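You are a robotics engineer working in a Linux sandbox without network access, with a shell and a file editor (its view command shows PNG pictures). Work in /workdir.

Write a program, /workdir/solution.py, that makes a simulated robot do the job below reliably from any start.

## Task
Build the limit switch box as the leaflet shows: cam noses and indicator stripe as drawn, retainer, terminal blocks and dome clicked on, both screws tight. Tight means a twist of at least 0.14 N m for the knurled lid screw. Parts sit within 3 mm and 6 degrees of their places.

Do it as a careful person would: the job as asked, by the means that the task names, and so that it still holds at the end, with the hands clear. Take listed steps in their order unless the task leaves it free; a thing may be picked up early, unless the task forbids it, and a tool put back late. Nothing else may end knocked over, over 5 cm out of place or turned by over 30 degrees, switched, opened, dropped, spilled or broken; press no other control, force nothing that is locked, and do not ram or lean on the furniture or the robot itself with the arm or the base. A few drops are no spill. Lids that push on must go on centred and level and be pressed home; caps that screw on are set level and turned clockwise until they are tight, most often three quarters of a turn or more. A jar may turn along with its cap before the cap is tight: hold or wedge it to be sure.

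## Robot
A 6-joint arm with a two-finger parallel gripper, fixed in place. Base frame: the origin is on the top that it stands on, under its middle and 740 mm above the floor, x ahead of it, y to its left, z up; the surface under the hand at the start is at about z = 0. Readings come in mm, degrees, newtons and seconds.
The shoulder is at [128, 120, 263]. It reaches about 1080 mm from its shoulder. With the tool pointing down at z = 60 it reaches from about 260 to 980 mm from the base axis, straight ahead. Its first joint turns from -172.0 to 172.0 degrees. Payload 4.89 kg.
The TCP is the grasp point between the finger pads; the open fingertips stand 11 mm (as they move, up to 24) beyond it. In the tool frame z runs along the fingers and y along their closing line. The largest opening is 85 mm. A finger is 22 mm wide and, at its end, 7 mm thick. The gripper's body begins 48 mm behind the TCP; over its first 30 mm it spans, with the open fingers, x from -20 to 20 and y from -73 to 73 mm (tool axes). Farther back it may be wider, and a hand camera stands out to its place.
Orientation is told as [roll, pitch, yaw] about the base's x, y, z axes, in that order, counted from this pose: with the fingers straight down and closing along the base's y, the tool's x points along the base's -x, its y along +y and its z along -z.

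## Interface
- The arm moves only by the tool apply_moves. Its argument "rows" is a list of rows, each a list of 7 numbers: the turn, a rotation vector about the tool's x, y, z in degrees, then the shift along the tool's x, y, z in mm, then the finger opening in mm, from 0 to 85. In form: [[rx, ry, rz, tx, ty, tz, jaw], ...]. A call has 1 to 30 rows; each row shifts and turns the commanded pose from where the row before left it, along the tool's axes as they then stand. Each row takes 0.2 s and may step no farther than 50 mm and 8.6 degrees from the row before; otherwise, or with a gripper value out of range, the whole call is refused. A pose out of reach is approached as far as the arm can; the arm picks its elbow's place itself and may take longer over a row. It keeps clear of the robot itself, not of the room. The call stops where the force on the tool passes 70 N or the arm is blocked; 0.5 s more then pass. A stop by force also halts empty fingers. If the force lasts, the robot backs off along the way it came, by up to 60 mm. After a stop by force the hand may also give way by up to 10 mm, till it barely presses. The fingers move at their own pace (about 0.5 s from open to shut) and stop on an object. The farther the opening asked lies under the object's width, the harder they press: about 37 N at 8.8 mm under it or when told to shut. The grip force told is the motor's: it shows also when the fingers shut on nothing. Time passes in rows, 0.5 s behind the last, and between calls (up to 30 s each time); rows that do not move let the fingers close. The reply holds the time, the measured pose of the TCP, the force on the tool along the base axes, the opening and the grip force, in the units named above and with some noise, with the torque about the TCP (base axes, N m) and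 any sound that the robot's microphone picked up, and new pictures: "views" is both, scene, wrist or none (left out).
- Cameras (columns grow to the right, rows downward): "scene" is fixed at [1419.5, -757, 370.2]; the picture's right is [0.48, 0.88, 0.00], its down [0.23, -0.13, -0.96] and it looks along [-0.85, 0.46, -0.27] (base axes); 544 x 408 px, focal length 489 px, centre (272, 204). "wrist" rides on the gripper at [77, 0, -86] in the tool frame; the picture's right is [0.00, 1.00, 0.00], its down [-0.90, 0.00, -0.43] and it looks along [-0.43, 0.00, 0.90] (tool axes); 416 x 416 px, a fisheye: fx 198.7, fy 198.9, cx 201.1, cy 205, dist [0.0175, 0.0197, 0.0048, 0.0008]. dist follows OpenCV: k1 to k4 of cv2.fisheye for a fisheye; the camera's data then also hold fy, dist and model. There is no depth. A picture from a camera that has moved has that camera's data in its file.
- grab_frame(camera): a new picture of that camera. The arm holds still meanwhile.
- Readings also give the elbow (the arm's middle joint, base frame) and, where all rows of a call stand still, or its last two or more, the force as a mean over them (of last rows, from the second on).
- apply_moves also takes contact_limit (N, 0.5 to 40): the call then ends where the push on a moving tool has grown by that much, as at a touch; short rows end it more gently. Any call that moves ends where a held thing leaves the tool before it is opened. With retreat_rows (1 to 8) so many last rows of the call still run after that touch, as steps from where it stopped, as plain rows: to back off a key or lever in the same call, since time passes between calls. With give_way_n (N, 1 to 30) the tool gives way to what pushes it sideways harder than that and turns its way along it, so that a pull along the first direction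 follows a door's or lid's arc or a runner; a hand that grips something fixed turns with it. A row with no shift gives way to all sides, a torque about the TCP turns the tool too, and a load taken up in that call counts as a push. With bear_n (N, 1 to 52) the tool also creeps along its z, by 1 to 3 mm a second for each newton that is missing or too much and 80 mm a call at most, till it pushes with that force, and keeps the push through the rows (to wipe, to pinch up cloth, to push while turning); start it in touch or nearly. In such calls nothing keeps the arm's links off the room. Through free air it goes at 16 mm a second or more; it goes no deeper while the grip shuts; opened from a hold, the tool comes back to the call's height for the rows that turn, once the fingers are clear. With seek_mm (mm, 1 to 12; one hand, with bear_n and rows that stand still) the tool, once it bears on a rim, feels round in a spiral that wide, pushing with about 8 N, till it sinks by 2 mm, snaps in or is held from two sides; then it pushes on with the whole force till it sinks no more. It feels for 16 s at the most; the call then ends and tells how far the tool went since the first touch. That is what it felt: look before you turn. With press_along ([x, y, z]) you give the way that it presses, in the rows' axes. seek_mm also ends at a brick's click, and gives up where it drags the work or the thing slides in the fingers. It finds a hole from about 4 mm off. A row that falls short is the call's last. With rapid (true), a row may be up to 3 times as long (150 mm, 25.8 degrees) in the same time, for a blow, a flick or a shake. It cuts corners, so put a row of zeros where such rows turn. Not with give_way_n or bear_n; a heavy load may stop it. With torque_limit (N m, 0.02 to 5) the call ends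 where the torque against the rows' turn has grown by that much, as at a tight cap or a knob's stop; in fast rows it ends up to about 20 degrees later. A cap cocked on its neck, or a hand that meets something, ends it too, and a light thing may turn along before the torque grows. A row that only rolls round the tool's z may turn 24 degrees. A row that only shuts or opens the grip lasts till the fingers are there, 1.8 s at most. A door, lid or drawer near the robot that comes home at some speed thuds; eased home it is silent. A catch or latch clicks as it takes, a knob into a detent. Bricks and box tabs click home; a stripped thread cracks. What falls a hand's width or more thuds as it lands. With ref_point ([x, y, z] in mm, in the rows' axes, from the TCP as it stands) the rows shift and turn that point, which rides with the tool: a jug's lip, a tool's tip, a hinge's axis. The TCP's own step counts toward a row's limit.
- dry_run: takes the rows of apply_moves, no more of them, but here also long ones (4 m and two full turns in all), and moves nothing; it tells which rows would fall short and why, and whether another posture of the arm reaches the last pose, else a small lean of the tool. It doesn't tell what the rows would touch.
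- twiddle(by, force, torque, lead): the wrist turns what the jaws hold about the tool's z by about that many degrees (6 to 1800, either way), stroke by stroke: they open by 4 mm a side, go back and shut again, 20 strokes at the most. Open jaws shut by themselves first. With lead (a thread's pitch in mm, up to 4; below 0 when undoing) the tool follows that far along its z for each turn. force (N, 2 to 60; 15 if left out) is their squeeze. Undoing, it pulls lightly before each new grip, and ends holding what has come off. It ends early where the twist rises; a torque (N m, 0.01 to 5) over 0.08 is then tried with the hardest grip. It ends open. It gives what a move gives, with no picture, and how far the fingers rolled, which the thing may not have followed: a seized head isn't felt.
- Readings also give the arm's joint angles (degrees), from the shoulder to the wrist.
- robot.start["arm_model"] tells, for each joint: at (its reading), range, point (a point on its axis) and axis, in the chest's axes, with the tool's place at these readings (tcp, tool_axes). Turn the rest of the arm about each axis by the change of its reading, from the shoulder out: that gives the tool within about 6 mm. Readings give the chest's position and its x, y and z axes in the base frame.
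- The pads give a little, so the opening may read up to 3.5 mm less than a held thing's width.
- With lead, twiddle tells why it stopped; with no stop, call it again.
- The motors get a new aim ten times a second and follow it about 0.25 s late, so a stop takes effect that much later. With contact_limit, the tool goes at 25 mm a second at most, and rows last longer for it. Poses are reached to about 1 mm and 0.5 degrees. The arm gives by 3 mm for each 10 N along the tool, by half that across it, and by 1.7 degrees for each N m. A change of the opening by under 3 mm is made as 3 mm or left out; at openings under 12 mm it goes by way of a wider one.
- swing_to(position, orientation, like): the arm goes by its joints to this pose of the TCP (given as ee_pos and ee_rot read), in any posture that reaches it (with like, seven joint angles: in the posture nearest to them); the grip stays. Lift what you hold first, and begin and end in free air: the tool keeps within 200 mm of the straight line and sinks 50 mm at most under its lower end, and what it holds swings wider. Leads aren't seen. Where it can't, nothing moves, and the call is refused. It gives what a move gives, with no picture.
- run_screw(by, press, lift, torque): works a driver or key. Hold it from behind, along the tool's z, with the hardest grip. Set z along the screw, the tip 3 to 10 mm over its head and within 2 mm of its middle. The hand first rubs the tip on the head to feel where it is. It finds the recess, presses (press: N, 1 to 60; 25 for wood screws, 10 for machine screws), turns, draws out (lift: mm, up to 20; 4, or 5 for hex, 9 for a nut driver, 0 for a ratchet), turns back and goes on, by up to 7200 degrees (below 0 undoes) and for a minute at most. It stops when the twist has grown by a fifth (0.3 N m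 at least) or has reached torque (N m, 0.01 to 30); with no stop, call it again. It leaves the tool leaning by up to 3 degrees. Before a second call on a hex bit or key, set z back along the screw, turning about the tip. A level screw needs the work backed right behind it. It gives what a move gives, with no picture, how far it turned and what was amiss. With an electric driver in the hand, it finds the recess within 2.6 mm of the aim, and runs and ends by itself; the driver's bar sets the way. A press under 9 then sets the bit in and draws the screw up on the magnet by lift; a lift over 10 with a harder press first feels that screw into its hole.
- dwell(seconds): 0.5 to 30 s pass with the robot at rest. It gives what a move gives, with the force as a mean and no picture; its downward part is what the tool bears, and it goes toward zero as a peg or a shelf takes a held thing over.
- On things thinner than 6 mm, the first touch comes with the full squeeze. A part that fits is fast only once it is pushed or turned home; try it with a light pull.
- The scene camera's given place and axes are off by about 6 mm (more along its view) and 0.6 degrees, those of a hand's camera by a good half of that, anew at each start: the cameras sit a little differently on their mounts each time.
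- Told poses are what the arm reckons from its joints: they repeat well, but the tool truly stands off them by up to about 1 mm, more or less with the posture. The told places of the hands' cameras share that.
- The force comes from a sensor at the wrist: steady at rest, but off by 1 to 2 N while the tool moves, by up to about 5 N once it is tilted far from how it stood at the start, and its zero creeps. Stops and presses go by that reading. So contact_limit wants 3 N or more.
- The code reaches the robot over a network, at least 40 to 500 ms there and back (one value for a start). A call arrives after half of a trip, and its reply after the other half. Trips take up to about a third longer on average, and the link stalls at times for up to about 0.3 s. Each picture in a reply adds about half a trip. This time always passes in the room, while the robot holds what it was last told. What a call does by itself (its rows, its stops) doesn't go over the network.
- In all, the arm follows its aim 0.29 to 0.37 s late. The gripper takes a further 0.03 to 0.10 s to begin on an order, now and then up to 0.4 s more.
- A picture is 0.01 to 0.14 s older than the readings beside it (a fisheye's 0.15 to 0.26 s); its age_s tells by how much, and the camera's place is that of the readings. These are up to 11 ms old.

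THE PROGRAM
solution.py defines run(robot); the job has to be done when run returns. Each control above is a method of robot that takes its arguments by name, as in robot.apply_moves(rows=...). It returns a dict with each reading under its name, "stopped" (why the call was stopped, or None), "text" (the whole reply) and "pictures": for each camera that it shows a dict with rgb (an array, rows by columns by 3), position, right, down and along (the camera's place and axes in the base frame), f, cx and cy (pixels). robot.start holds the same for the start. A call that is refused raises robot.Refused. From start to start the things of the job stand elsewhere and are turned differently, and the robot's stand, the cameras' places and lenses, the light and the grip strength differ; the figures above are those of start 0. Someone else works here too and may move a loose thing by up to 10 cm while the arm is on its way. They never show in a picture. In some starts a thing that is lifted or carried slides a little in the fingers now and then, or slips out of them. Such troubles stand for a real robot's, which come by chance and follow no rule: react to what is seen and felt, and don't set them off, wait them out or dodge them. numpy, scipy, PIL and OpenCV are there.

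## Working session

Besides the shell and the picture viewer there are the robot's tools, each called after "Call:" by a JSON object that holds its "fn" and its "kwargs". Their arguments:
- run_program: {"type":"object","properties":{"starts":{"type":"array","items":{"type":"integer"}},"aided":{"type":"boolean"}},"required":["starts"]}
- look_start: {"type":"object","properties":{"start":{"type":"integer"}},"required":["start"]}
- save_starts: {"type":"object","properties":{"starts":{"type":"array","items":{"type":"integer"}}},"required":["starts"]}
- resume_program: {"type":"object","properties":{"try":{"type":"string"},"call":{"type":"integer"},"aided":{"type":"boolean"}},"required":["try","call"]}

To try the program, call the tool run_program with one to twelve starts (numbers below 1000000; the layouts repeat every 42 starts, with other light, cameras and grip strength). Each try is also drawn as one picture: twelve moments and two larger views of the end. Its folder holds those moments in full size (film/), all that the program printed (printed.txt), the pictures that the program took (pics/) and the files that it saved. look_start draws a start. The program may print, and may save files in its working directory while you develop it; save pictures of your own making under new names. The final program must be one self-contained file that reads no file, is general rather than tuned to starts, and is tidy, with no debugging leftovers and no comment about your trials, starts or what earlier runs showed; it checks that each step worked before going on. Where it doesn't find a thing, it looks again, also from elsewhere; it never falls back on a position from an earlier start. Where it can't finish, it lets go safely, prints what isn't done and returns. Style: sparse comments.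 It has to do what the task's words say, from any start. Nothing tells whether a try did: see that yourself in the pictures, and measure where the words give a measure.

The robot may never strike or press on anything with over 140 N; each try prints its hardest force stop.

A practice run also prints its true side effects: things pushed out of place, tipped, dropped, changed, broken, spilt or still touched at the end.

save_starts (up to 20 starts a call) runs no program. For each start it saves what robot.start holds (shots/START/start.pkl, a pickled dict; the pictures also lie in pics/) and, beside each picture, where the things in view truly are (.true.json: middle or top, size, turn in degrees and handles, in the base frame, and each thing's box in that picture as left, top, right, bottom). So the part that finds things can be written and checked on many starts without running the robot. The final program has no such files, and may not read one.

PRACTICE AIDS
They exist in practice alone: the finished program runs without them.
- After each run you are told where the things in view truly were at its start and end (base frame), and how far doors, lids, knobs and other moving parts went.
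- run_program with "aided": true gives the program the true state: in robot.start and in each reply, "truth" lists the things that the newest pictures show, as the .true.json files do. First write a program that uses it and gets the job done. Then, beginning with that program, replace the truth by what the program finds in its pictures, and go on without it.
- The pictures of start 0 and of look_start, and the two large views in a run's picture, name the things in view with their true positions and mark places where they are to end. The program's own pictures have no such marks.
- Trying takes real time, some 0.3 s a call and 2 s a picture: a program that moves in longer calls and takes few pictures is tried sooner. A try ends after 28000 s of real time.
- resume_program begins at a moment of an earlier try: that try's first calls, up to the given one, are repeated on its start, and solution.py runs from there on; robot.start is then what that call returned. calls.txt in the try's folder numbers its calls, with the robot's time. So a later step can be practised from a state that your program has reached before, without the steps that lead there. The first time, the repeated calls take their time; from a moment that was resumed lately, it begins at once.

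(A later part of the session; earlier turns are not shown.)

```bash
cd /workdir && cat src/50_grasp.py src/60_handling.py
```

```text
# ---------------------------------------------------------------- grasps

LEANS = (-44.0, 58.0)


@dataclasses.dataclass(eq=False)
class Grasp:
    """A pose of the hand on a part, and the pose that the part takes as the pads square it up."""
    tool: np.ndarray
    part: np.ndarray
    width: float
    cost: float = 0.0
    lean: float = 0.0
    end_lean: float = 0.0
    opening: float = 0.0

    @property
    def held(self):
        return inv(self.tool) @ self.part

    @property
    def end_tilt(self):
        return tilt_of(pointing_down(EZ, 0, self.end_lean) @ self.held)

    def dearer(self, cost):
        self.cost += cost
        return self


def between_pads(kind, pose, tool, tip=0.0):
    """From where to where, along the closing line, the part lies between pads that end at this depth."""
    skin = carry(inv(tool) @ pose, kind.shape.skin)
    across = skin[(np.abs(skin[:, 0]) < PAD_HALF_WIDTH + 0.5) & (skin[:, 2] < tip + 0.3), 1]
    return np.array([across.min(), across.max()]) if len(across) else np.zeros(2)


def upright_grasp(kind, pose, yaw, height):
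    """Fingers straight down, their tips at this height of the part."""
    tool = pointing_down(carry(pose, EZ * height), yaw)
    width = np.ptp(between_pads(kind, pose, tool))
    return Grasp(raised(tool, finger_tip(width)), pose, width)


def leaning_grasp(kind, pose, yaw, lean, end_lean, core, aside=0.0, higher=0.0):
    """Covers most of the core, with the pads off the table both at this lean and at the one it ends with."""
    axes = pointing_down(pose[:3, 3], yaw, lean)
    local = inv(axes) @ pose
    corners, core = carry(local, kind.shape.points), carry(local, core)
    places = core[:, 0].mean() + (np.array([aside]) if aside else np.arange(-10.0, 11.0))
    tips = np.full(len(places), core[:, 2].max() + 5)
    for angle in np.radians([lean, end_lean]):
        up = np.array([np.sin(angle), 0, -np.cos(angle)])
        floor = (corners @ up).min() + higher + (kind.lowest if local[:3, 2] @ up > 0.99 else 1.5)
        tips = np.minimum(tips, (places * up[0] - PAD_HALF_WIDTH * abs(up[0]) - floor) / np.cos(angle))
    inside = np.minimum(PAD_HALF_WIDTH - np.abs(core[:, 0] - places[:, None]), tips[:, None] - core[:, 2])
    cover = np.clip(inside / 3 + 0.2, 0, 1).mean(1) - 0.003 * np.abs(places - core[:, 0].mean())
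    best = cover.argmax()
    tool = axes @ frame((places[best], 0, tips[best]))
    sides = between_pads(kind, pose, tool)
    width = np.ptp(sides)
    cost = 60 * (1 - cover[best]) if cover[best] > 0.2 and 0 < width < 76 else np.inf
    cost += (lean ** 2 + end_lean ** 2) / 120 + 0.1 * max(0, -lean) + 2 * abs(aside) + 3 * higher
    return Grasp(tool @ frame((0, sides.mean(), -finger_tip(width))), pose, width, cost, lean, end_lean)


def square_yaws(kind, pose):
    """The yaws of the hand at which the pads meet the part squarely."""
    if kind.pinched:
        lines = [pose[:3, "xyz".index(axis)] for axis in kind.pinched]
    elif abs(pose[2, 2]) > 0.9:
        return np.arange(0, 360, 15)
    else:
        lines = [np.cross(pose[:3, 2], EZ)] + [pose[:3, 2]] * (kind not in (SCREW, SHAFT))
    return [np.degrees(np.arctan2(-x, y)) + flip for x, y, z in lines if abs(z) < 0.5 for flip in (0, 180)]


def squared_up(kind, pose):
    """Yaws of the hand, each with its slant to the part and the pose into which the pads turn the part."""
    slants = (0,) if abs(pose[2, 2]) > 0.9 and not kind.pinched else (0, 12, -12, 25, -25, 38, -38)
    for square, slant in itertools.product(square_yaws(kind, pose), slants):
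        yield square + slant, abs(slant), nudged(pose, np.r_[0, 0, 0, 0, 0, slant], carry(pose, kind.core.mean(0)))


def turning_grasps(kind, pose):
    """Grasps by which a lying part can be turned upright, or an upturned one at least on its side."""
    for yaw, slant, squared in squared_up(kind, pose):
        x, y, z = pointing_down(EZ, yaw)[:3, :3].T @ squared[:3, 2]
        needed = np.degrees(np.arctan2(x, -z))
        if abs(y) < 0.25 and abs(needed) > 15 and slant < 20:
            for lean, turn in itertools.product(range(-40, 57, 8), (needed, needed - 360 * np.sign(needed))):
                end_lean = np.clip(lean + turn, *LEANS)
                if abs(end_lean - lean) >= min(abs(turn) - 10, 88):
                    yield leaning_grasp(kind, squared, yaw, lean, end_lean, kind.core).dearer(0.9 * slant)


def carrying_grasps(kind, pose, cramped):
    """Grasps by which the part can be carried as it lies; for a cramped spot also ones at its edge."""
    shifts = list(itertools.product((0, 5, -5, 9, -9), (0, 3, 6))) if cramped else [(0, 0)]
    leans = (0, -16, 16, 32) if cramped else range(-40, 57, 8)
    for (yaw, slant, squared), lean, shift in itertools.product(squared_up(kind, pose), leans, shifts):
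        yield leaning_grasp(kind, squared, yaw, lean, lean, kind.core, *shift).dearer(0.9 * slant)
    if cramped and kind is SCREW:
        for square, lean, shift in itertools.product(square_yaws(kind, pose), leans, shifts):
            yield leaning_grasp(kind, pose, square, lean, lean, kind.core - 33 * EZ, *shift)


def fits_in(room, kind, pose, grasp):
    """Opens the grasp as wide as the neighbours let it and adds the cost of a tight spot; False if it has no room."""
    tools = np.array([grasp.tool, raised(grasp.tool, 20), raised(grasp.tool, 40)])
    if not (room.is_untried(grasp.tool) and room.arm_fits(tools).all()):
        return False
    span = 2 * np.abs(between_pads(kind, pose, grasp.tool, finger_tip(grasp.width))).max()
    for extra, cost in ((14, 0), (9, 10), (5, 25)):
        grasp.opening = min(85, round(span + extra))
        points = np.vstack([hand_points(grasp.opening), hand_points(round(grasp.width))])
        body = points[points[:, 2] < -30]
        if room.clearance(tools[:1], points, room.tight) > 0.3 and room.clearance(tools[:1], body, room.tight) > 6:
            grasp.cost += cost + 15 * (room.clearance(tools[:1], points, room.roomy)[0] < 0)
            return room.route(room.hub, tools[-1], points) is not None
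    return False


def cheapest(grasps, possible):
    """The cheapest grasp that passes a check which may add to its cost."""
    best = None
    for grasp in sorted(grasps, key=lambda grasp: grasp.cost):
        if grasp.cost >= (best.cost if best else np.inf):
            break
        if possible(grasp) and (not best or grasp.cost < best.cost):
            best = grasp
    return best


def seat_for(step, box, held, room):
    """The part's seat, turned within its symmetry so that the hand has room there; None if it has none."""
    seat, period = box @ step.seat, step.kind.period
    turns = wrap(np.array(step.hands) - yaw_of(step.seat @ inv(held) @ DOWN))
    if period:
        turns = (turns - wrap(turns, period))[np.abs(wrap(turns, period)) < 16]
    seats = np.array([seat @ flat(yaw=turn) for turn in turns]).reshape(-1, 4, 4)
    tools = seats @ inv(held)
    if not len(tools):
        return None
    free = room.arm_fits(tools) & room.arm_fits(flat(z=step.entry + 10) @ tools)
    costs = np.abs(posture(tools)[2])
    if tilt_of(tools[0] @ DOWN) > 15:
        points = hand_points(30)
        spare = room.clearance(tools, points[points[:, 2] < -15], room.tight)
        free &= spare > 5
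        costs -= 10 * np.minimum(spare, 25)
    return seats[np.where(free, costs, np.inf).argmin()] if free.any() else None


def fitting_grasp(step, pose, box, room):
    """A grasp by which the part can be taken from where it lies and fitted without putting it down."""
    kind = step.kind
    if tilt_of(pose) < 10:
        yaws = square_yaws(kind, pose)
        grasps = [upright_grasp(kind, pose, yaw, step.tips) for yaw in yaws]
        for grasp, last in zip(grasps, posture(np.array([grasp.tool for grasp in grasps]))[2]):
            grasp.cost = 0.05 * abs(last)
    else:
        grasps = [grasp for grasp in (turning_grasps(kind, pose) if kind in (SCREW, SHAFT) else ())
                  if grasp.end_lean < 0 and grasp.end_tilt < 2]

    def possible(grasp):
        return seat_for(step, box, grasp.held, room) is not None and fits_in(room, kind, pose, grasp)

    return cheapest(grasps, possible)


def staging_grasp(kind, pose, room):
    """A grasp by which the part can be put where, or turned so that, it is easier to take."""
    for cramped in (False, True):
        grasps = list(carrying_grasps(kind, pose, cramped))
        if (kind not in (SCREW, SHAFT) or tilt_of(pose) > 135) and not cramped:
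            grasps += turning_grasps(kind, pose)
        grasps = [grasp.dearer(grasp.end_tilt + 150 * (grasp.end_tilt > 15)) for grasp in grasps]
        best = cheapest(grasps, lambda grasp: fits_in(room, kind, pose, grasp))
        if best:
            return best
    return None


def dragging(kind, pose, room):
    """From where to where the closed fingertips can draw a part away from its neighbours; None if they can't."""
    corners = carry(pose, kind.shape.points)
    top = corners[corners[:, 2] > corners[:, 2].max() - 1].mean(0)
    distances = np.minimum(room.distances(corners[:, 2].min() + 6), 25)
    shifts = shift_grid(36, 9)
    gains = [room.height(distances, corners + shift * np.array([0.3, 0.6, 1])[:, None, None]).mean() for shift in shifts]
    points = hand_points(0)
    for shift in shifts[np.argsort(gains)[::-1][:6]]:
        for lean, yaw in itertools.product((0, -15, 15, 30), range(0, 360, 20)):
            tip = top + EZ * PAD_HALF_WIDTH * abs(np.sin(np.radians(lean)))
            start = pointing_down(tip, yaw, lean) @ frame((0, 0, -finger_tip(0)))
            tools = np.array([start, frame(shift / 2) @ start, frame(shift) @ start, raised(start, 40)])
            if (room.arm_fits(tools).all() and room.clearance(tools, points, room.tight).min() > 1
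                    and room.is_untried(start) and room.route(room.hub, tools[-1], points)):
                return start, shift
    return None


def free_spots(kind, hand, held, lean, opening, room, places):
    """Poses of the hand that set the part down at one of these places, those farthest from all else first."""
    gaps = [room.height(room.distances(level), places) for level in (1, 32)]
    size = np.linalg.norm(kind.shape.points[:, :2] - kind.shape.middle[:2], axis=1).max()
    radius = np.linalg.norm((places - SHOULDER)[:, :2], axis=1)
    costs = (2 * np.maximum(0, 65 + size - gaps[0]) + np.maximum(0, 130 + size - gaps[1])
             + np.maximum(0, np.abs(radius - 600) - 130) + 0.1 * np.linalg.norm(places - hand[:3, 3], axis=1))
    costs[gaps[0] < size + 22] = np.inf
    points = hand_points(opening)
    for place in places[np.argsort(costs)[:min(60, np.isfinite(costs).sum())]]:
        tools = []
        for yaw in range(0, 360, 20):
            tool = pointing_down((0, 0, 0), yaw, lean)
            corners = carry(tool @ held, kind.shape.points)
            tools.append(placed(tool, place - np.r_[corners.mean(0)[:2], corners[:, 2].min()]))
        tools = np.array(tools)
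        spare = room.clearance(tools, points[points[:, 2] < -30], room.roomy)
        free = room.arm_fits(tools) & room.arm_fits(flat(z=40) @ tools) & (spare > 8)
        turns = np.abs(posture(tools)[2] - posture(hand[None])[2])
        yield from filter(room.is_untried, tools[free][np.argsort((turns - 10 * np.minimum(spare, 25))[free])])


# ---------------------------------------------------------------- taking and putting down

class Mishap(Exception):
    """A step went wrong in a way that a fresh attempt may mend."""


class Handler:
    """Takes things, watches them in the fingers and sets them down."""

    def __init__(self, arm, bench):
        self.arm, self.bench = arm, bench
        self.load = self.held = self.doubted = None
        self.width = self.lean = 0.0
        self.leaflet_home, self.leaflet_offset = None, (0, 0, 0)

    def travel(self, goal, room):
        points = hand_points(round(self.width if self.load else self.arm.jaw))
        if self.load:
            skin = self.load.shape.skin[::7]
            points = np.vstack([points, carry(self.held, np.vstack([skin, skin - 30 * EZ * (self.load.kind is SHAFT)]))])
        path = room.route(self.arm.aim, goal, points)
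        if path is None:
            raise OutOfReach("the arm finds no free way")
        arrived = self.arm.reach(*path)
        self.check_grip()
        if not arrived:
            self.bench.failed.append(raised(goal, -35))
            raise Mishap("the arm was stopped on its way")

    def lift(self, height):
        self.arm.reach(raised(self.arm.aim, height), speed=120)
        self.check_grip()

    def touch_down(self, goal, speed=20, limit=5):
        """Moves gently toward the goal; tells how far over it the hand has stopped."""
        self.arm.move(goal, speed=speed, contact_limit=limit)
        self.check_grip()
        return self.arm.pose[2, 3] - goal[2, 3]

    def check_grip(self):
        """The opening tells when the part has left the fingers or has sunk to where it is narrower."""
        arm, thing = self.arm, self.load
        if not thing or arm.opening > self.width - 1.5:
            return
        if arm.opening < max(3, arm.jaw + 1):
            self.load = None
            self.bench.unsettled.append(arm.pose[:3, 3])
            self.bench.things += [thing] * (thing.kind is SHAFT)
            raise Mishap(f"the {thing.kind.name} has left the fingers")
        self.width, pose = arm.opening, arm.pose @ self.held
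        sunk = next((depth for depth in range(40) if self.width + 1.5 > np.ptp(
            between_pads(thing.kind, raised(pose, -depth), arm.pose, finger_tip(self.width)))), 0)
        self.held = inv(arm.pose) @ raised(pose, -sunk - 2)
        raise Mishap(f"the {thing.kind.name} has sunk in the fingers")

    def confirm(self, thing):
        """From over the part: the motion that takes its known pose to where it truly lies."""
        view, screens = self.bench.look(), self.bench.screens(thing)
        seen, score = locate(thing.shape, [thing.pose], [view], 5, screens)
        note('pre', round(score, 2), round(thing.score, 2), seen[:3, 3] - thing.pose[:3, 3])  #dev
        if score > 0.5 * thing.score and apart(seen, thing.pose)[0] < 2.5:
            seen = refine(thing.shape, thing.pose, [view, *thing.views], NEAR_TABLE, screens)
            turns = thing.kind.period or tilt_of(seen) > 10
            return seen @ inv(thing.pose) if turns else frame(seen[:3, 3] - thing.pose[:3, 3])
        if self.doubted is not None and apart(self.doubted, thing.pose)[0] < 1.5:
            return np.eye(4)
        self.doubted = thing.pose
        sketch(view, [(thing.shape, thing.pose)])  #dev
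        raise Mishap(f"the {thing.kind.name} is not where it was")

    def take(self, thing, grasp):
        """Closes the fingers on a part; tells whether it sits squarely between them."""
        arm, bench = self.arm, self.bench
        arm.jaw = float(grasp.opening)
        self.travel(raised(grasp.tool, 40), bench.room())
        shift = self.confirm(thing)
        tool = shift @ grasp.tool
        tool[2, 3] = grasp.tool[2, 3] + np.clip(tool[2, 3] - grasp.tool[2, 3], -0.5, 1)
        arm.reach(raised(tool, 28))
        if not arm.move(tool, speed=25, contact_limit=6, settle=2) and arm.pose[2, 3] > tool[2, 3] + 1.5:
            self.lift(40)
            bench.unsettled.append(thing.middle)
            bench.failed.append(tool)
            raise Mishap(f"the fingers met something beside the {thing.kind.name}")
        arm.grip(grasp.width - thing.kind.squeeze)
        note('closed', round(grasp.width, 1), arm.opening, arm.reply['grasp_force'])  #dev
        if not max(2, grasp.width - 5) < arm.opening < grasp.opening - 2:
            self.let_go(grasp.opening, 40)
            bench.failed.append(tool)
            raise Mishap(f"the fingers did not close on the {thing.kind.name}")
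        self.load, self.width, self.lean = thing, arm.opening, grasp.lean
        self.held = inv(arm.pose) @ shift @ grasp.part
        self.held[1, 3] = grasp.held[1, 3]
        bench.things.remove(thing)
        return arm.opening < grasp.width + 2

    def best_hold(self, view, axes, spread, turns=(0,), swings=(0,), shifts=(0,), **options):
        """The part's likeliest place in the fingers, sought about the hand's axes, and how much it explains."""
        shape, expected = self.load.shape, view.tool @ self.held
        pivot = carry(expected, self.load.kind.core.mean(0))
        guesses = [nudged(expected, np.r_[0, 0, 0, axes @ (0, swing, turn)], pivot) for turn in turns for swing in swings]
        guesses = scan(shape, guesses, [view], np.outer(shifts, axes[:, 0]), keep=5)
        fits = [refine(shape, pose, [view], np.array(spread), axes=axes, **options) for pose in guesses]
        lengths = np.array([np.ptp(view.project(carry(pose, shape.points))[:, 1]) for pose in (expected, *fits)])
        ratings = np.array([match_score(shape, pose, [view]) - 0.25 for pose in fits]) * lengths[1:] / lengths[0]
        change = inv(view.tool) @ fits[ratings.argmax()]  #dev
        note('hold', len(shifts), round(ratings.max() + .25, 2), change[:3, 3] - self.held[:3, 3], turn_of(change @ inv(self.held)))  #dev
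        sketch(view, [(shape, fits[ratings.argmax()])])  #dev
        return inv(view.tool) @ fits[ratings.argmax()], ratings.max()

    def measure_load(self):
        """Just after closing, the part's height is known, so one picture tells its place in the fingers."""
        view = self.bench.look()
        turns = np.arange(-9, 9.1, 1.5) if self.load.kind is SCREW else (0,)
        self.held, _ = self.best_hold(view, (view.tool @ spin(EY, self.lean))[:3, :3], (0.6, 0.3, 0.1, 0.1, 0.1, 2),
                                      turns, screens=self.bench.screens(self.load))

    def has_slid(self):
        """Whether the latest picture shows the part plainly better at another place in the fingers."""
        view, kind = self.bench.latest, self.load.kind
        axes, turns = view.tool[:3, :3], np.arange(-8, 8.1, 2) if kind is SCREW else (0,)
        self.held, rating = self.best_hold(view, axes, (0.15, 0.3, 0.05, 0.1, 0.1, 1), turns, reaches=(2, 1.5))
        swings = range(-24, 25, 3) if kind in (SCREW, LID) else (0,)
        held, better = self.best_hold(view, axes, (1, 0.3, 0.1, 0.1, 1, 2), (0,), swings, np.arange(-10, 10.1, 0.7))
        moved = np.linalg.norm(carry(held, kind.shape.points) - carry(self.held, kind.shape.points), axis=1).max()
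        if moved > 1.5 and better > rating + 0.1:
            self.held = held
            return True
        return False

    def let_go(self, opening, height):
        self.load = None
        self.arm.grip(opening)
        self.lift(height)

    def set_down(self, tool):
        """Stands the part on the table with the hand at this pose."""
        thing = self.load
        self.travel(raised(tool, 32), self.bench.room())
        if self.touch_down(raised(tool, -3), 25, 4) > 14:
            self.bench.failed.append(tool)
            self.lift(35)
            self.bench.unsettled.append(tool[:3, 3])
            raise Mishap("something lies where a part was to be put down")
        thing.pose, thing.score, thing.views = self.arm.pose @ self.held, 0.0, ()
        self.bench.things.append(thing)
        self.let_go(self.width + 10, 45)

    def put_aside(self, lean, suits=lambda pose: True):
        """Sets the part down at a free place, if possible in a pose that suits what comes next."""
        kind, bench = self.load.kind, self.bench
        spots = free_spots(kind, self.arm.aim, self.held, lean, round(self.width) + 10, bench.room(), bench.places)
        tools = list(itertools.islice(spots, 60))
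        for tool in itertools.chain((tool for tool in tools if suits(tool @ self.held)), tools):
            with contextlib.suppress(OutOfReach):
                return self.set_down(tool)
        raise Stuck(f"there is no free place for the {kind.name}")

    def bear(self, force, rows, **options):
        """Pushes straight down with this force."""
        self.arm.send(rows, bear_n=force, press_along=(-self.arm.pose[2, :3]).tolist(), **options)
        self.arm.lose_aim()
        self.check_grip()

    def drag_clear(self, thing):
        """Draws a part that can't be gripped where it lies into the open."""
        arm, bench = self.arm, self.bench
        vague = [other for other in bench.things if other.colour is not None and not other.kind]
        plan = (dragging(thing.kind, thing.pose, bench.room(thing))
                or dragging(thing.kind, thing.pose, bench.room(thing, *vague)))
        if not plan:
            raise OutOfReach(f"the {thing.kind.name} can't be reached")
        start, shift = plan
        note('drag', shift)  #dev
        arm.jaw = 0.0
        self.travel(raised(start, 40), bench.room())
        self.touch_down(raised(start, -3), 25, 4)
        self.bear(5, [STILL] * 2 + arm.rows([frame(shift) @ arm.aim], 15))
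        self.lift(40)
        thing.pose, thing.score = frame(0.7 * shift) @ thing.pose, 0.0

    def slide_leaflet(self, way):
        """Takes the leaflet by its upper edge and moves it through these offsets."""
        arm, bench = self.arm, self.bench
        for _ in range(3):
            with contextlib.suppress(Mishap):
                bench.locate_leaflet()
                poses = np.array([bench.leaflet, *(slid(self.leaflet_home, *offset) for offset in way)])
                grip = min(LEAFLET_GRIP, LEAFLET_GRIP @ flat(yaw=180),
                           key=lambda grip: np.abs(posture(poses @ grip)[2]).max())
                start, *tools = poses @ grip
                arm.jaw = 50.0
                self.travel(start @ frame((0, 0, -50)), bench.room())
                held = arm.move(start, speed=25, contact_limit=6)
                if held:
                    arm.grip(0)
                    held = 1 < arm.opening < 12
                if held:
                    note('leaflet held', arm.opening, arm.force)  #dev
                    arm.move(raised(start, 3), speed=25)
                    held = arm.move(*(raised(tool, 3) for tool in tools), speed=25, contact_limit=15)
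                    arm.move(placed(arm.aim, [*arm.aim[:2, 3], start[2, 3]]), speed=25, settle=2)
                    bench.leaflet = flat(*(arm.pose @ inv(grip))[:2, 3], 0, yaw_of(arm.pose @ inv(grip)))
                arm.grip(50)
                arm.reach(arm.aim @ frame((0, 0, -55)), speed=100)
                if held:
                    self.leaflet_offset = way[-1]
                    return bench.locate_leaflet()
        raise Stuck("the leaflet could not be moved")

    def make_way(self):
        """Moves the leaflet aside if the upper arm would strike it; tells whether it did."""
        if not any(self.leaflet_offset):
            self.leaflet_home = self.bench.leaflet
        way = leaflet_way(self.leaflet_home, self.leaflet_offset, self.bench.box.pose, self.bench.things)
        note('way', way)  #dev
        if way:
            self.slide_leaflet(way)
        return bool(way)

    def put_leaflet_back(self):
        along, back, yaw = self.leaflet_offset
        if along > 20 or back or yaw:
            self.slide_leaflet([(35, back, yaw), (15, 0, 0)])
```

```bash
cd /workdir && cat src/70_builder.py
```

```text
# ---------------------------------------------------------------- building

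class Builder(Handler):
    """Works through the leaflet."""

    def __init__(self, robot):
        arm = Arm(robot)
        super().__init__(arm, Bench(arm))
        self.done = self.retries = 0
        self.at_seat = self.tight = False

    def explore(self):
        bench = self.bench
        views = bench.find_fixtures(bench.look_around())
        views = bench.survey(places_within(bench.box.pose, 1080, 680), views)
        bench.take_stock(views)
        if self.make_way():
            views = bench.survey(places_within(bench.box.pose, 1080, 680))
        bench.calibrate()
        bench.update_large(views)
        bench.take_stock(views)
        bench.mark_places()
        self.make_way()

    def build(self):
        if self.bench.box is None:  #dev
            self.explore()
            checkpoint(self)  #dev
        for step in STEPS[self.done:]:
            self.fit(step)
            self.done += 1
            checkpoint(self)  #dev

    def clear_up(self):
        """Puts down what is held, puts the leaflet back and takes the hand away."""
        if self.load:
            with contextlib.suppress(Mishap, Stuck):
                self.put_aside(self.lean)
        if self.load:
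            self.arm.move(placed(self.arm.aim, self.arm.aim[:3, 3] * [1, 1, 0]), speed=25, contact_limit=4)
            self.let_go(self.width + 10, 60)
        self.put_leaflet_back()
        self.lift(max(0, 220 - self.arm.aim[2, 3]))

    def fit(self, step):
        """Fits one part, mending what goes wrong on the way."""
        thing, drives, setbacks, self.retries = None, 0, 0, 0
        for _ in range(16):
            self.at_seat = thing is not None
            try:
                if thing is None:
                    drives = 0
                    if step.kind is DRUM:
                        self.square_shaft()
                    self.fetch(step)
                    self.insert(step)
                elif step.forced and drives < 3 and self.is_within(step, thing, step.forced + 2):
                    drives += 1
                    self.tighten(step, thing) if step.kind is SCREW else self.press_on(step)
                elif step.kind is SCREW and drives:
                    break
                else:
                    drives = 0
                    self.take_back(step, thing)
                    self.insert(step)
            except (Mishap, OutOfReach) as mishap:
                note('MISHAP', mishap)  #dev
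                self.recover(step)
                if isinstance(mishap, OutOfReach) and (self.load or not self.make_way()):
                    setbacks += 1
                    if setbacks > 2:
                        raise
            if thing in self.bench.things:
                self.bench.things.remove(thing)
            thing = self.inspect(step) if self.at_seat and not self.load else None
            if thing and self.is_home(step, thing, drives):
                thing.fixed = True
                self.bench.unsettled.clear()
                self.bench.failed.clear()
                return
        raise Stuck(f"the {step.kind.name} could not be fitted")

    def recover(self, step):
        """Puts the part down for a fresh grip; the shaft, which can only be laid flat, gets more tries first."""
        self.retries += 1
        if self.load and (step.kind is not SHAFT or self.retries % 3 == 0):
            self.at_seat = False
            with contextlib.suppress(Mishap):
                self.put_aside(self.lean or 50 * (step.kind is SHAFT))

    def is_within(self, step, thing, height):
        """Whether the part stands straight on its seat, or no more than this over it."""
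        offset = inv(self.bench.box.pose @ step.seat) @ thing.pose
        turned = abs(wrap(yaw_of(offset), step.kind.period)) if step.kind.period else 0
        return np.hypot(*offset[:2, 3]) < 2.2 and offset[2, 3] < height and tilt_of(offset) < 5 and turned < 5

    def is_home(self, step, thing, drives):
        if step.kind is SCREW:
            return self.tight and drives and self.is_within(step, thing, 2.8)
        if step.clicks:
            return self.is_within(step, thing, 2.5 if self.arm.clicked else 1.0) and (self.arm.clicked or drives > 2)
        return self.is_within(step, thing, 1.2 if step.forced else 2.6) and (drives or not step.forced)

    def fetch(self, step):
        """Ends with the part in the fingers, held so that it can be fitted."""
        bench, kind = self.bench, step.kind

        def suits(pose):
            return kind not in (SCREW, SHAFT) or fitting_grasp(step, pose, bench.box.pose, bench.room())

        for _ in range(8):
            if self.load:
                return
            thing = bench.find(kind)
            room = bench.room(thing)
            note('found', kind.name, thing.pose[:3, 3], round(yaw_of(thing.pose)), round(tilt_of(thing.pose)), round(thing.score, 2))  #dev
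            sketch(thing.views[0], [(thing.shape, thing.pose)])  #dev
            fitting = fitting_grasp(step, thing.pose, bench.box.pose, room)
            grasp = fitting or staging_grasp(kind, thing.pose, room)
            if not grasp:
                if not self.make_way():
                    self.drag_clear(thing)
                continue
            note('fitting' if fitting else 'staging', round(grasp.cost), round(grasp.lean), round(grasp.end_lean), grasp.opening)  #dev
            square = self.take(thing, grasp)
            if fitting and square:
                self.measure_load()
                return self.lift(40)
            self.lift(30)
            self.put_aside(grasp.end_lean if square else grasp.lean, suits)
        raise Stuck(f"the {kind.name} can't be brought into a pose in which it can be taken")

    def take_back(self, step, thing):
        """Lifts off a part that has stuck on its way."""
        yaws = yaw_of(thing.pose) - yaw_of(step.seat) + np.array(step.hands)
        grasps = [upright_grasp(step.kind, thing.pose, yaw, step.tips) for yaw in yaws]
        grasp = min(grasps, key=lambda grasp: abs(posture(grasp.tool[None])[2][0]))
        grasp.opening = round(grasp.width + 7)
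        self.take(thing, grasp)
        self.measure_load()
        self.lift(max(10, step.entry + 10 - (inv(self.bench.box.pose @ step.seat) @ thing.pose)[2, 3]))

    def insert(self, step):
        arm, bench = self.arm, self.bench
        room = bench.room()
        seat = seat_for(step, bench.box.pose, self.held, room)
        if seat is None:
            raise Mishap("the hand has no room at the seat")
        self.travel(raised(seat @ inv(self.held), step.entry + 8), room)
        self.at_seat = True
        bench.look()
        if step.kind is not SHAFT and self.has_slid() and self.retries < 5:
            raise Mishap(f"the {step.kind.name} has slid in the fingers")
        goal = bench.drift([(self.load.shape, arm.pose @ self.held)]) @ seat @ inv(self.held)
        arm.reach(raised(goal, step.entry + 3))
        arm.clicked = False
        if not self.feel_in(step, goal):
            self.lift(step.entry + 10 - (arm.pose[2, 3] - goal[2, 3]))
            self.held = self.held @ flat(yaw=90 * (step.kind is SHAFT))
            raise Mishap(f"the {step.kind.name} does not go in")
        self.press([step.push], goal)
        self.let_go(self.width + 6, step.entry + 25)

    def feel_in(self, step, goal):
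        """Lowers the part until only the last stretch is left, feeling for the way where it catches."""
        arm, tries, last = self.arm, 0, np.inf
        while tries < 4:
            gap = self.touch_down(placed(arm.aim, [*arm.aim[:2, 3], goal[2, 3] - 3])) - 3
            note('gap', round(gap, 1), arm.pose[:2, 3] - goal[:2, 3])  #dev
            if gap < max(step.forced + 1.5, 7 if step.kind is SHAFT else 2.6):
                return True
            tries, last = (tries if gap > last - 3 else 0) + 1, gap
            if tries % 2 or not step.kind.period:
                self.bear(10, [STILL] * 3, seek_mm=3 + tries)
            else:
                self.bear(8, [[0, 0, tries * turn / 2, 0, 0, 0] for turn in (1, 1, -1, -1, -1, -1, 1, 1) for _ in range(2)])
            self.bear(2, [STILL] * 4)
        return False

    def press(self, forces, goal):
        for force in forces:
            self.bear(force, [STILL] * 8)
            note('press', force, round(self.arm.pose[2, 3] - goal[2, 3], 1), self.arm.clicked)  #dev
            if self.arm.clicked:
                break
        self.bear(2, [STILL] * 5)

    def press_on(self, step):
        """Presses a part home with the closed fingertips."""
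        seat = self.bench.box.pose @ step.seat
        top = carry(seat, EZ * step.kind.shape.points[:, 2].max()) + EZ * finger_tip(0)
        tools = np.array([pointing_down(top, yaw_of(self.bench.box.pose) + hand) for hand in step.hands])
        tool = tools[np.abs(posture(tools)[2]).argmin()]
        self.arm.jaw = 0.0
        self.travel(raised(tool, step.forced + 8), self.bench.room())
        self.touch_down(raised(tool, -3))
        self.press((18, 30, 42, 52), tool)
        self.lift(40)

    def inspect(self, step):
        """The part as it stands on or over its seat; None if it isn't there."""
        bench, shape = self.bench, step.kind.shape
        seat = bench.box.pose @ step.seat
        thing = Thing(shape, seat, step.kind)
        bench.things.append(thing)
        views, screens = bench.look_closely(thing), bench.screens(thing)
        guesses = [raised(seat, height) for height in np.arange(-3, step.entry + 3, 1.5)]
        spread = np.array([1, 1, 1, 1, 1, 3 * bool(step.kind.period)])
        thing.pose, thing.score = locate(shape, guesses, views, 5, screens, spread, keep=4)
        thing.views = views
        note('inspect', step.kind.name, round(thing.score, 2), (inv(seat) @ thing.pose)[:3, 3], turn_of(inv(seat) @ thing.pose))  #dev
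        for view in views: sketch(view, [(shape, thing.pose, screens)])  #dev
        if thing.score > 0.3:
            return thing
        bench.things.remove(thing)
        bench.unsettled.append(seat[:3, 3])
        return None

    def square_shaft(self):
        """Pinches the shaft's square top, which turns it and the cams true to the box."""
        box = self.bench.box.pose
        tools = np.array([pointing_down(carry(box, EZ * (96 + finger_tip(6))), yaw_of(box) + turn)
                          for turn in range(0, 360, 90)])
        tool = tools[np.abs(posture(tools)[2]).argmin()]
        if not self.load:
            self.arm.jaw = 18.0
            self.travel(raised(tool, 22), self.bench.room())
            if self.touch_down(tool) < 3:
                self.arm.grip(2)
            self.let_go(18, 30)

    def tighten(self, step, thing):
        """Turns the screw by its knurled head; it is tight when the twist is reached twice running."""
        arm, box = self.arm, self.bench.box.pose
        pose = placed(box, [*(box @ step.seat)[:2, 3], thing.pose[2, 3]])
        grasps = [upright_grasp(SCREW, pose, yaw_of(box) + turn, step.tips) for turn in range(0, 360, 90)]
        grasp = min(grasps, key=lambda grasp: abs(posture(grasp.tool[None])[2][0]))
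        arm.jaw = grasp.width + 10
        self.travel(raised(grasp.tool, 25), self.bench.room())
        self.touch_down(grasp.tool)
        self.tight = (arm.twiddle(1800) or arm.twiddle(1800)) and arm.twiddle(30)
        self.lift(40)


def run(robot):
    builder = Builder(robot)
    restore(builder)  #dev
    for stage in (builder.build, builder.clear_up):
        try:
            stage()
        except (Stuck, Mishap, robot.Refused) as problem:
            print(f"Trouble: {problem}.")
    if builder.done < len(STEPS):
        print("Not fitted:", ", ".join(step.kind.name for step in STEPS[builder.done:]))
    else:
        print("The limit switch box is built.")
```

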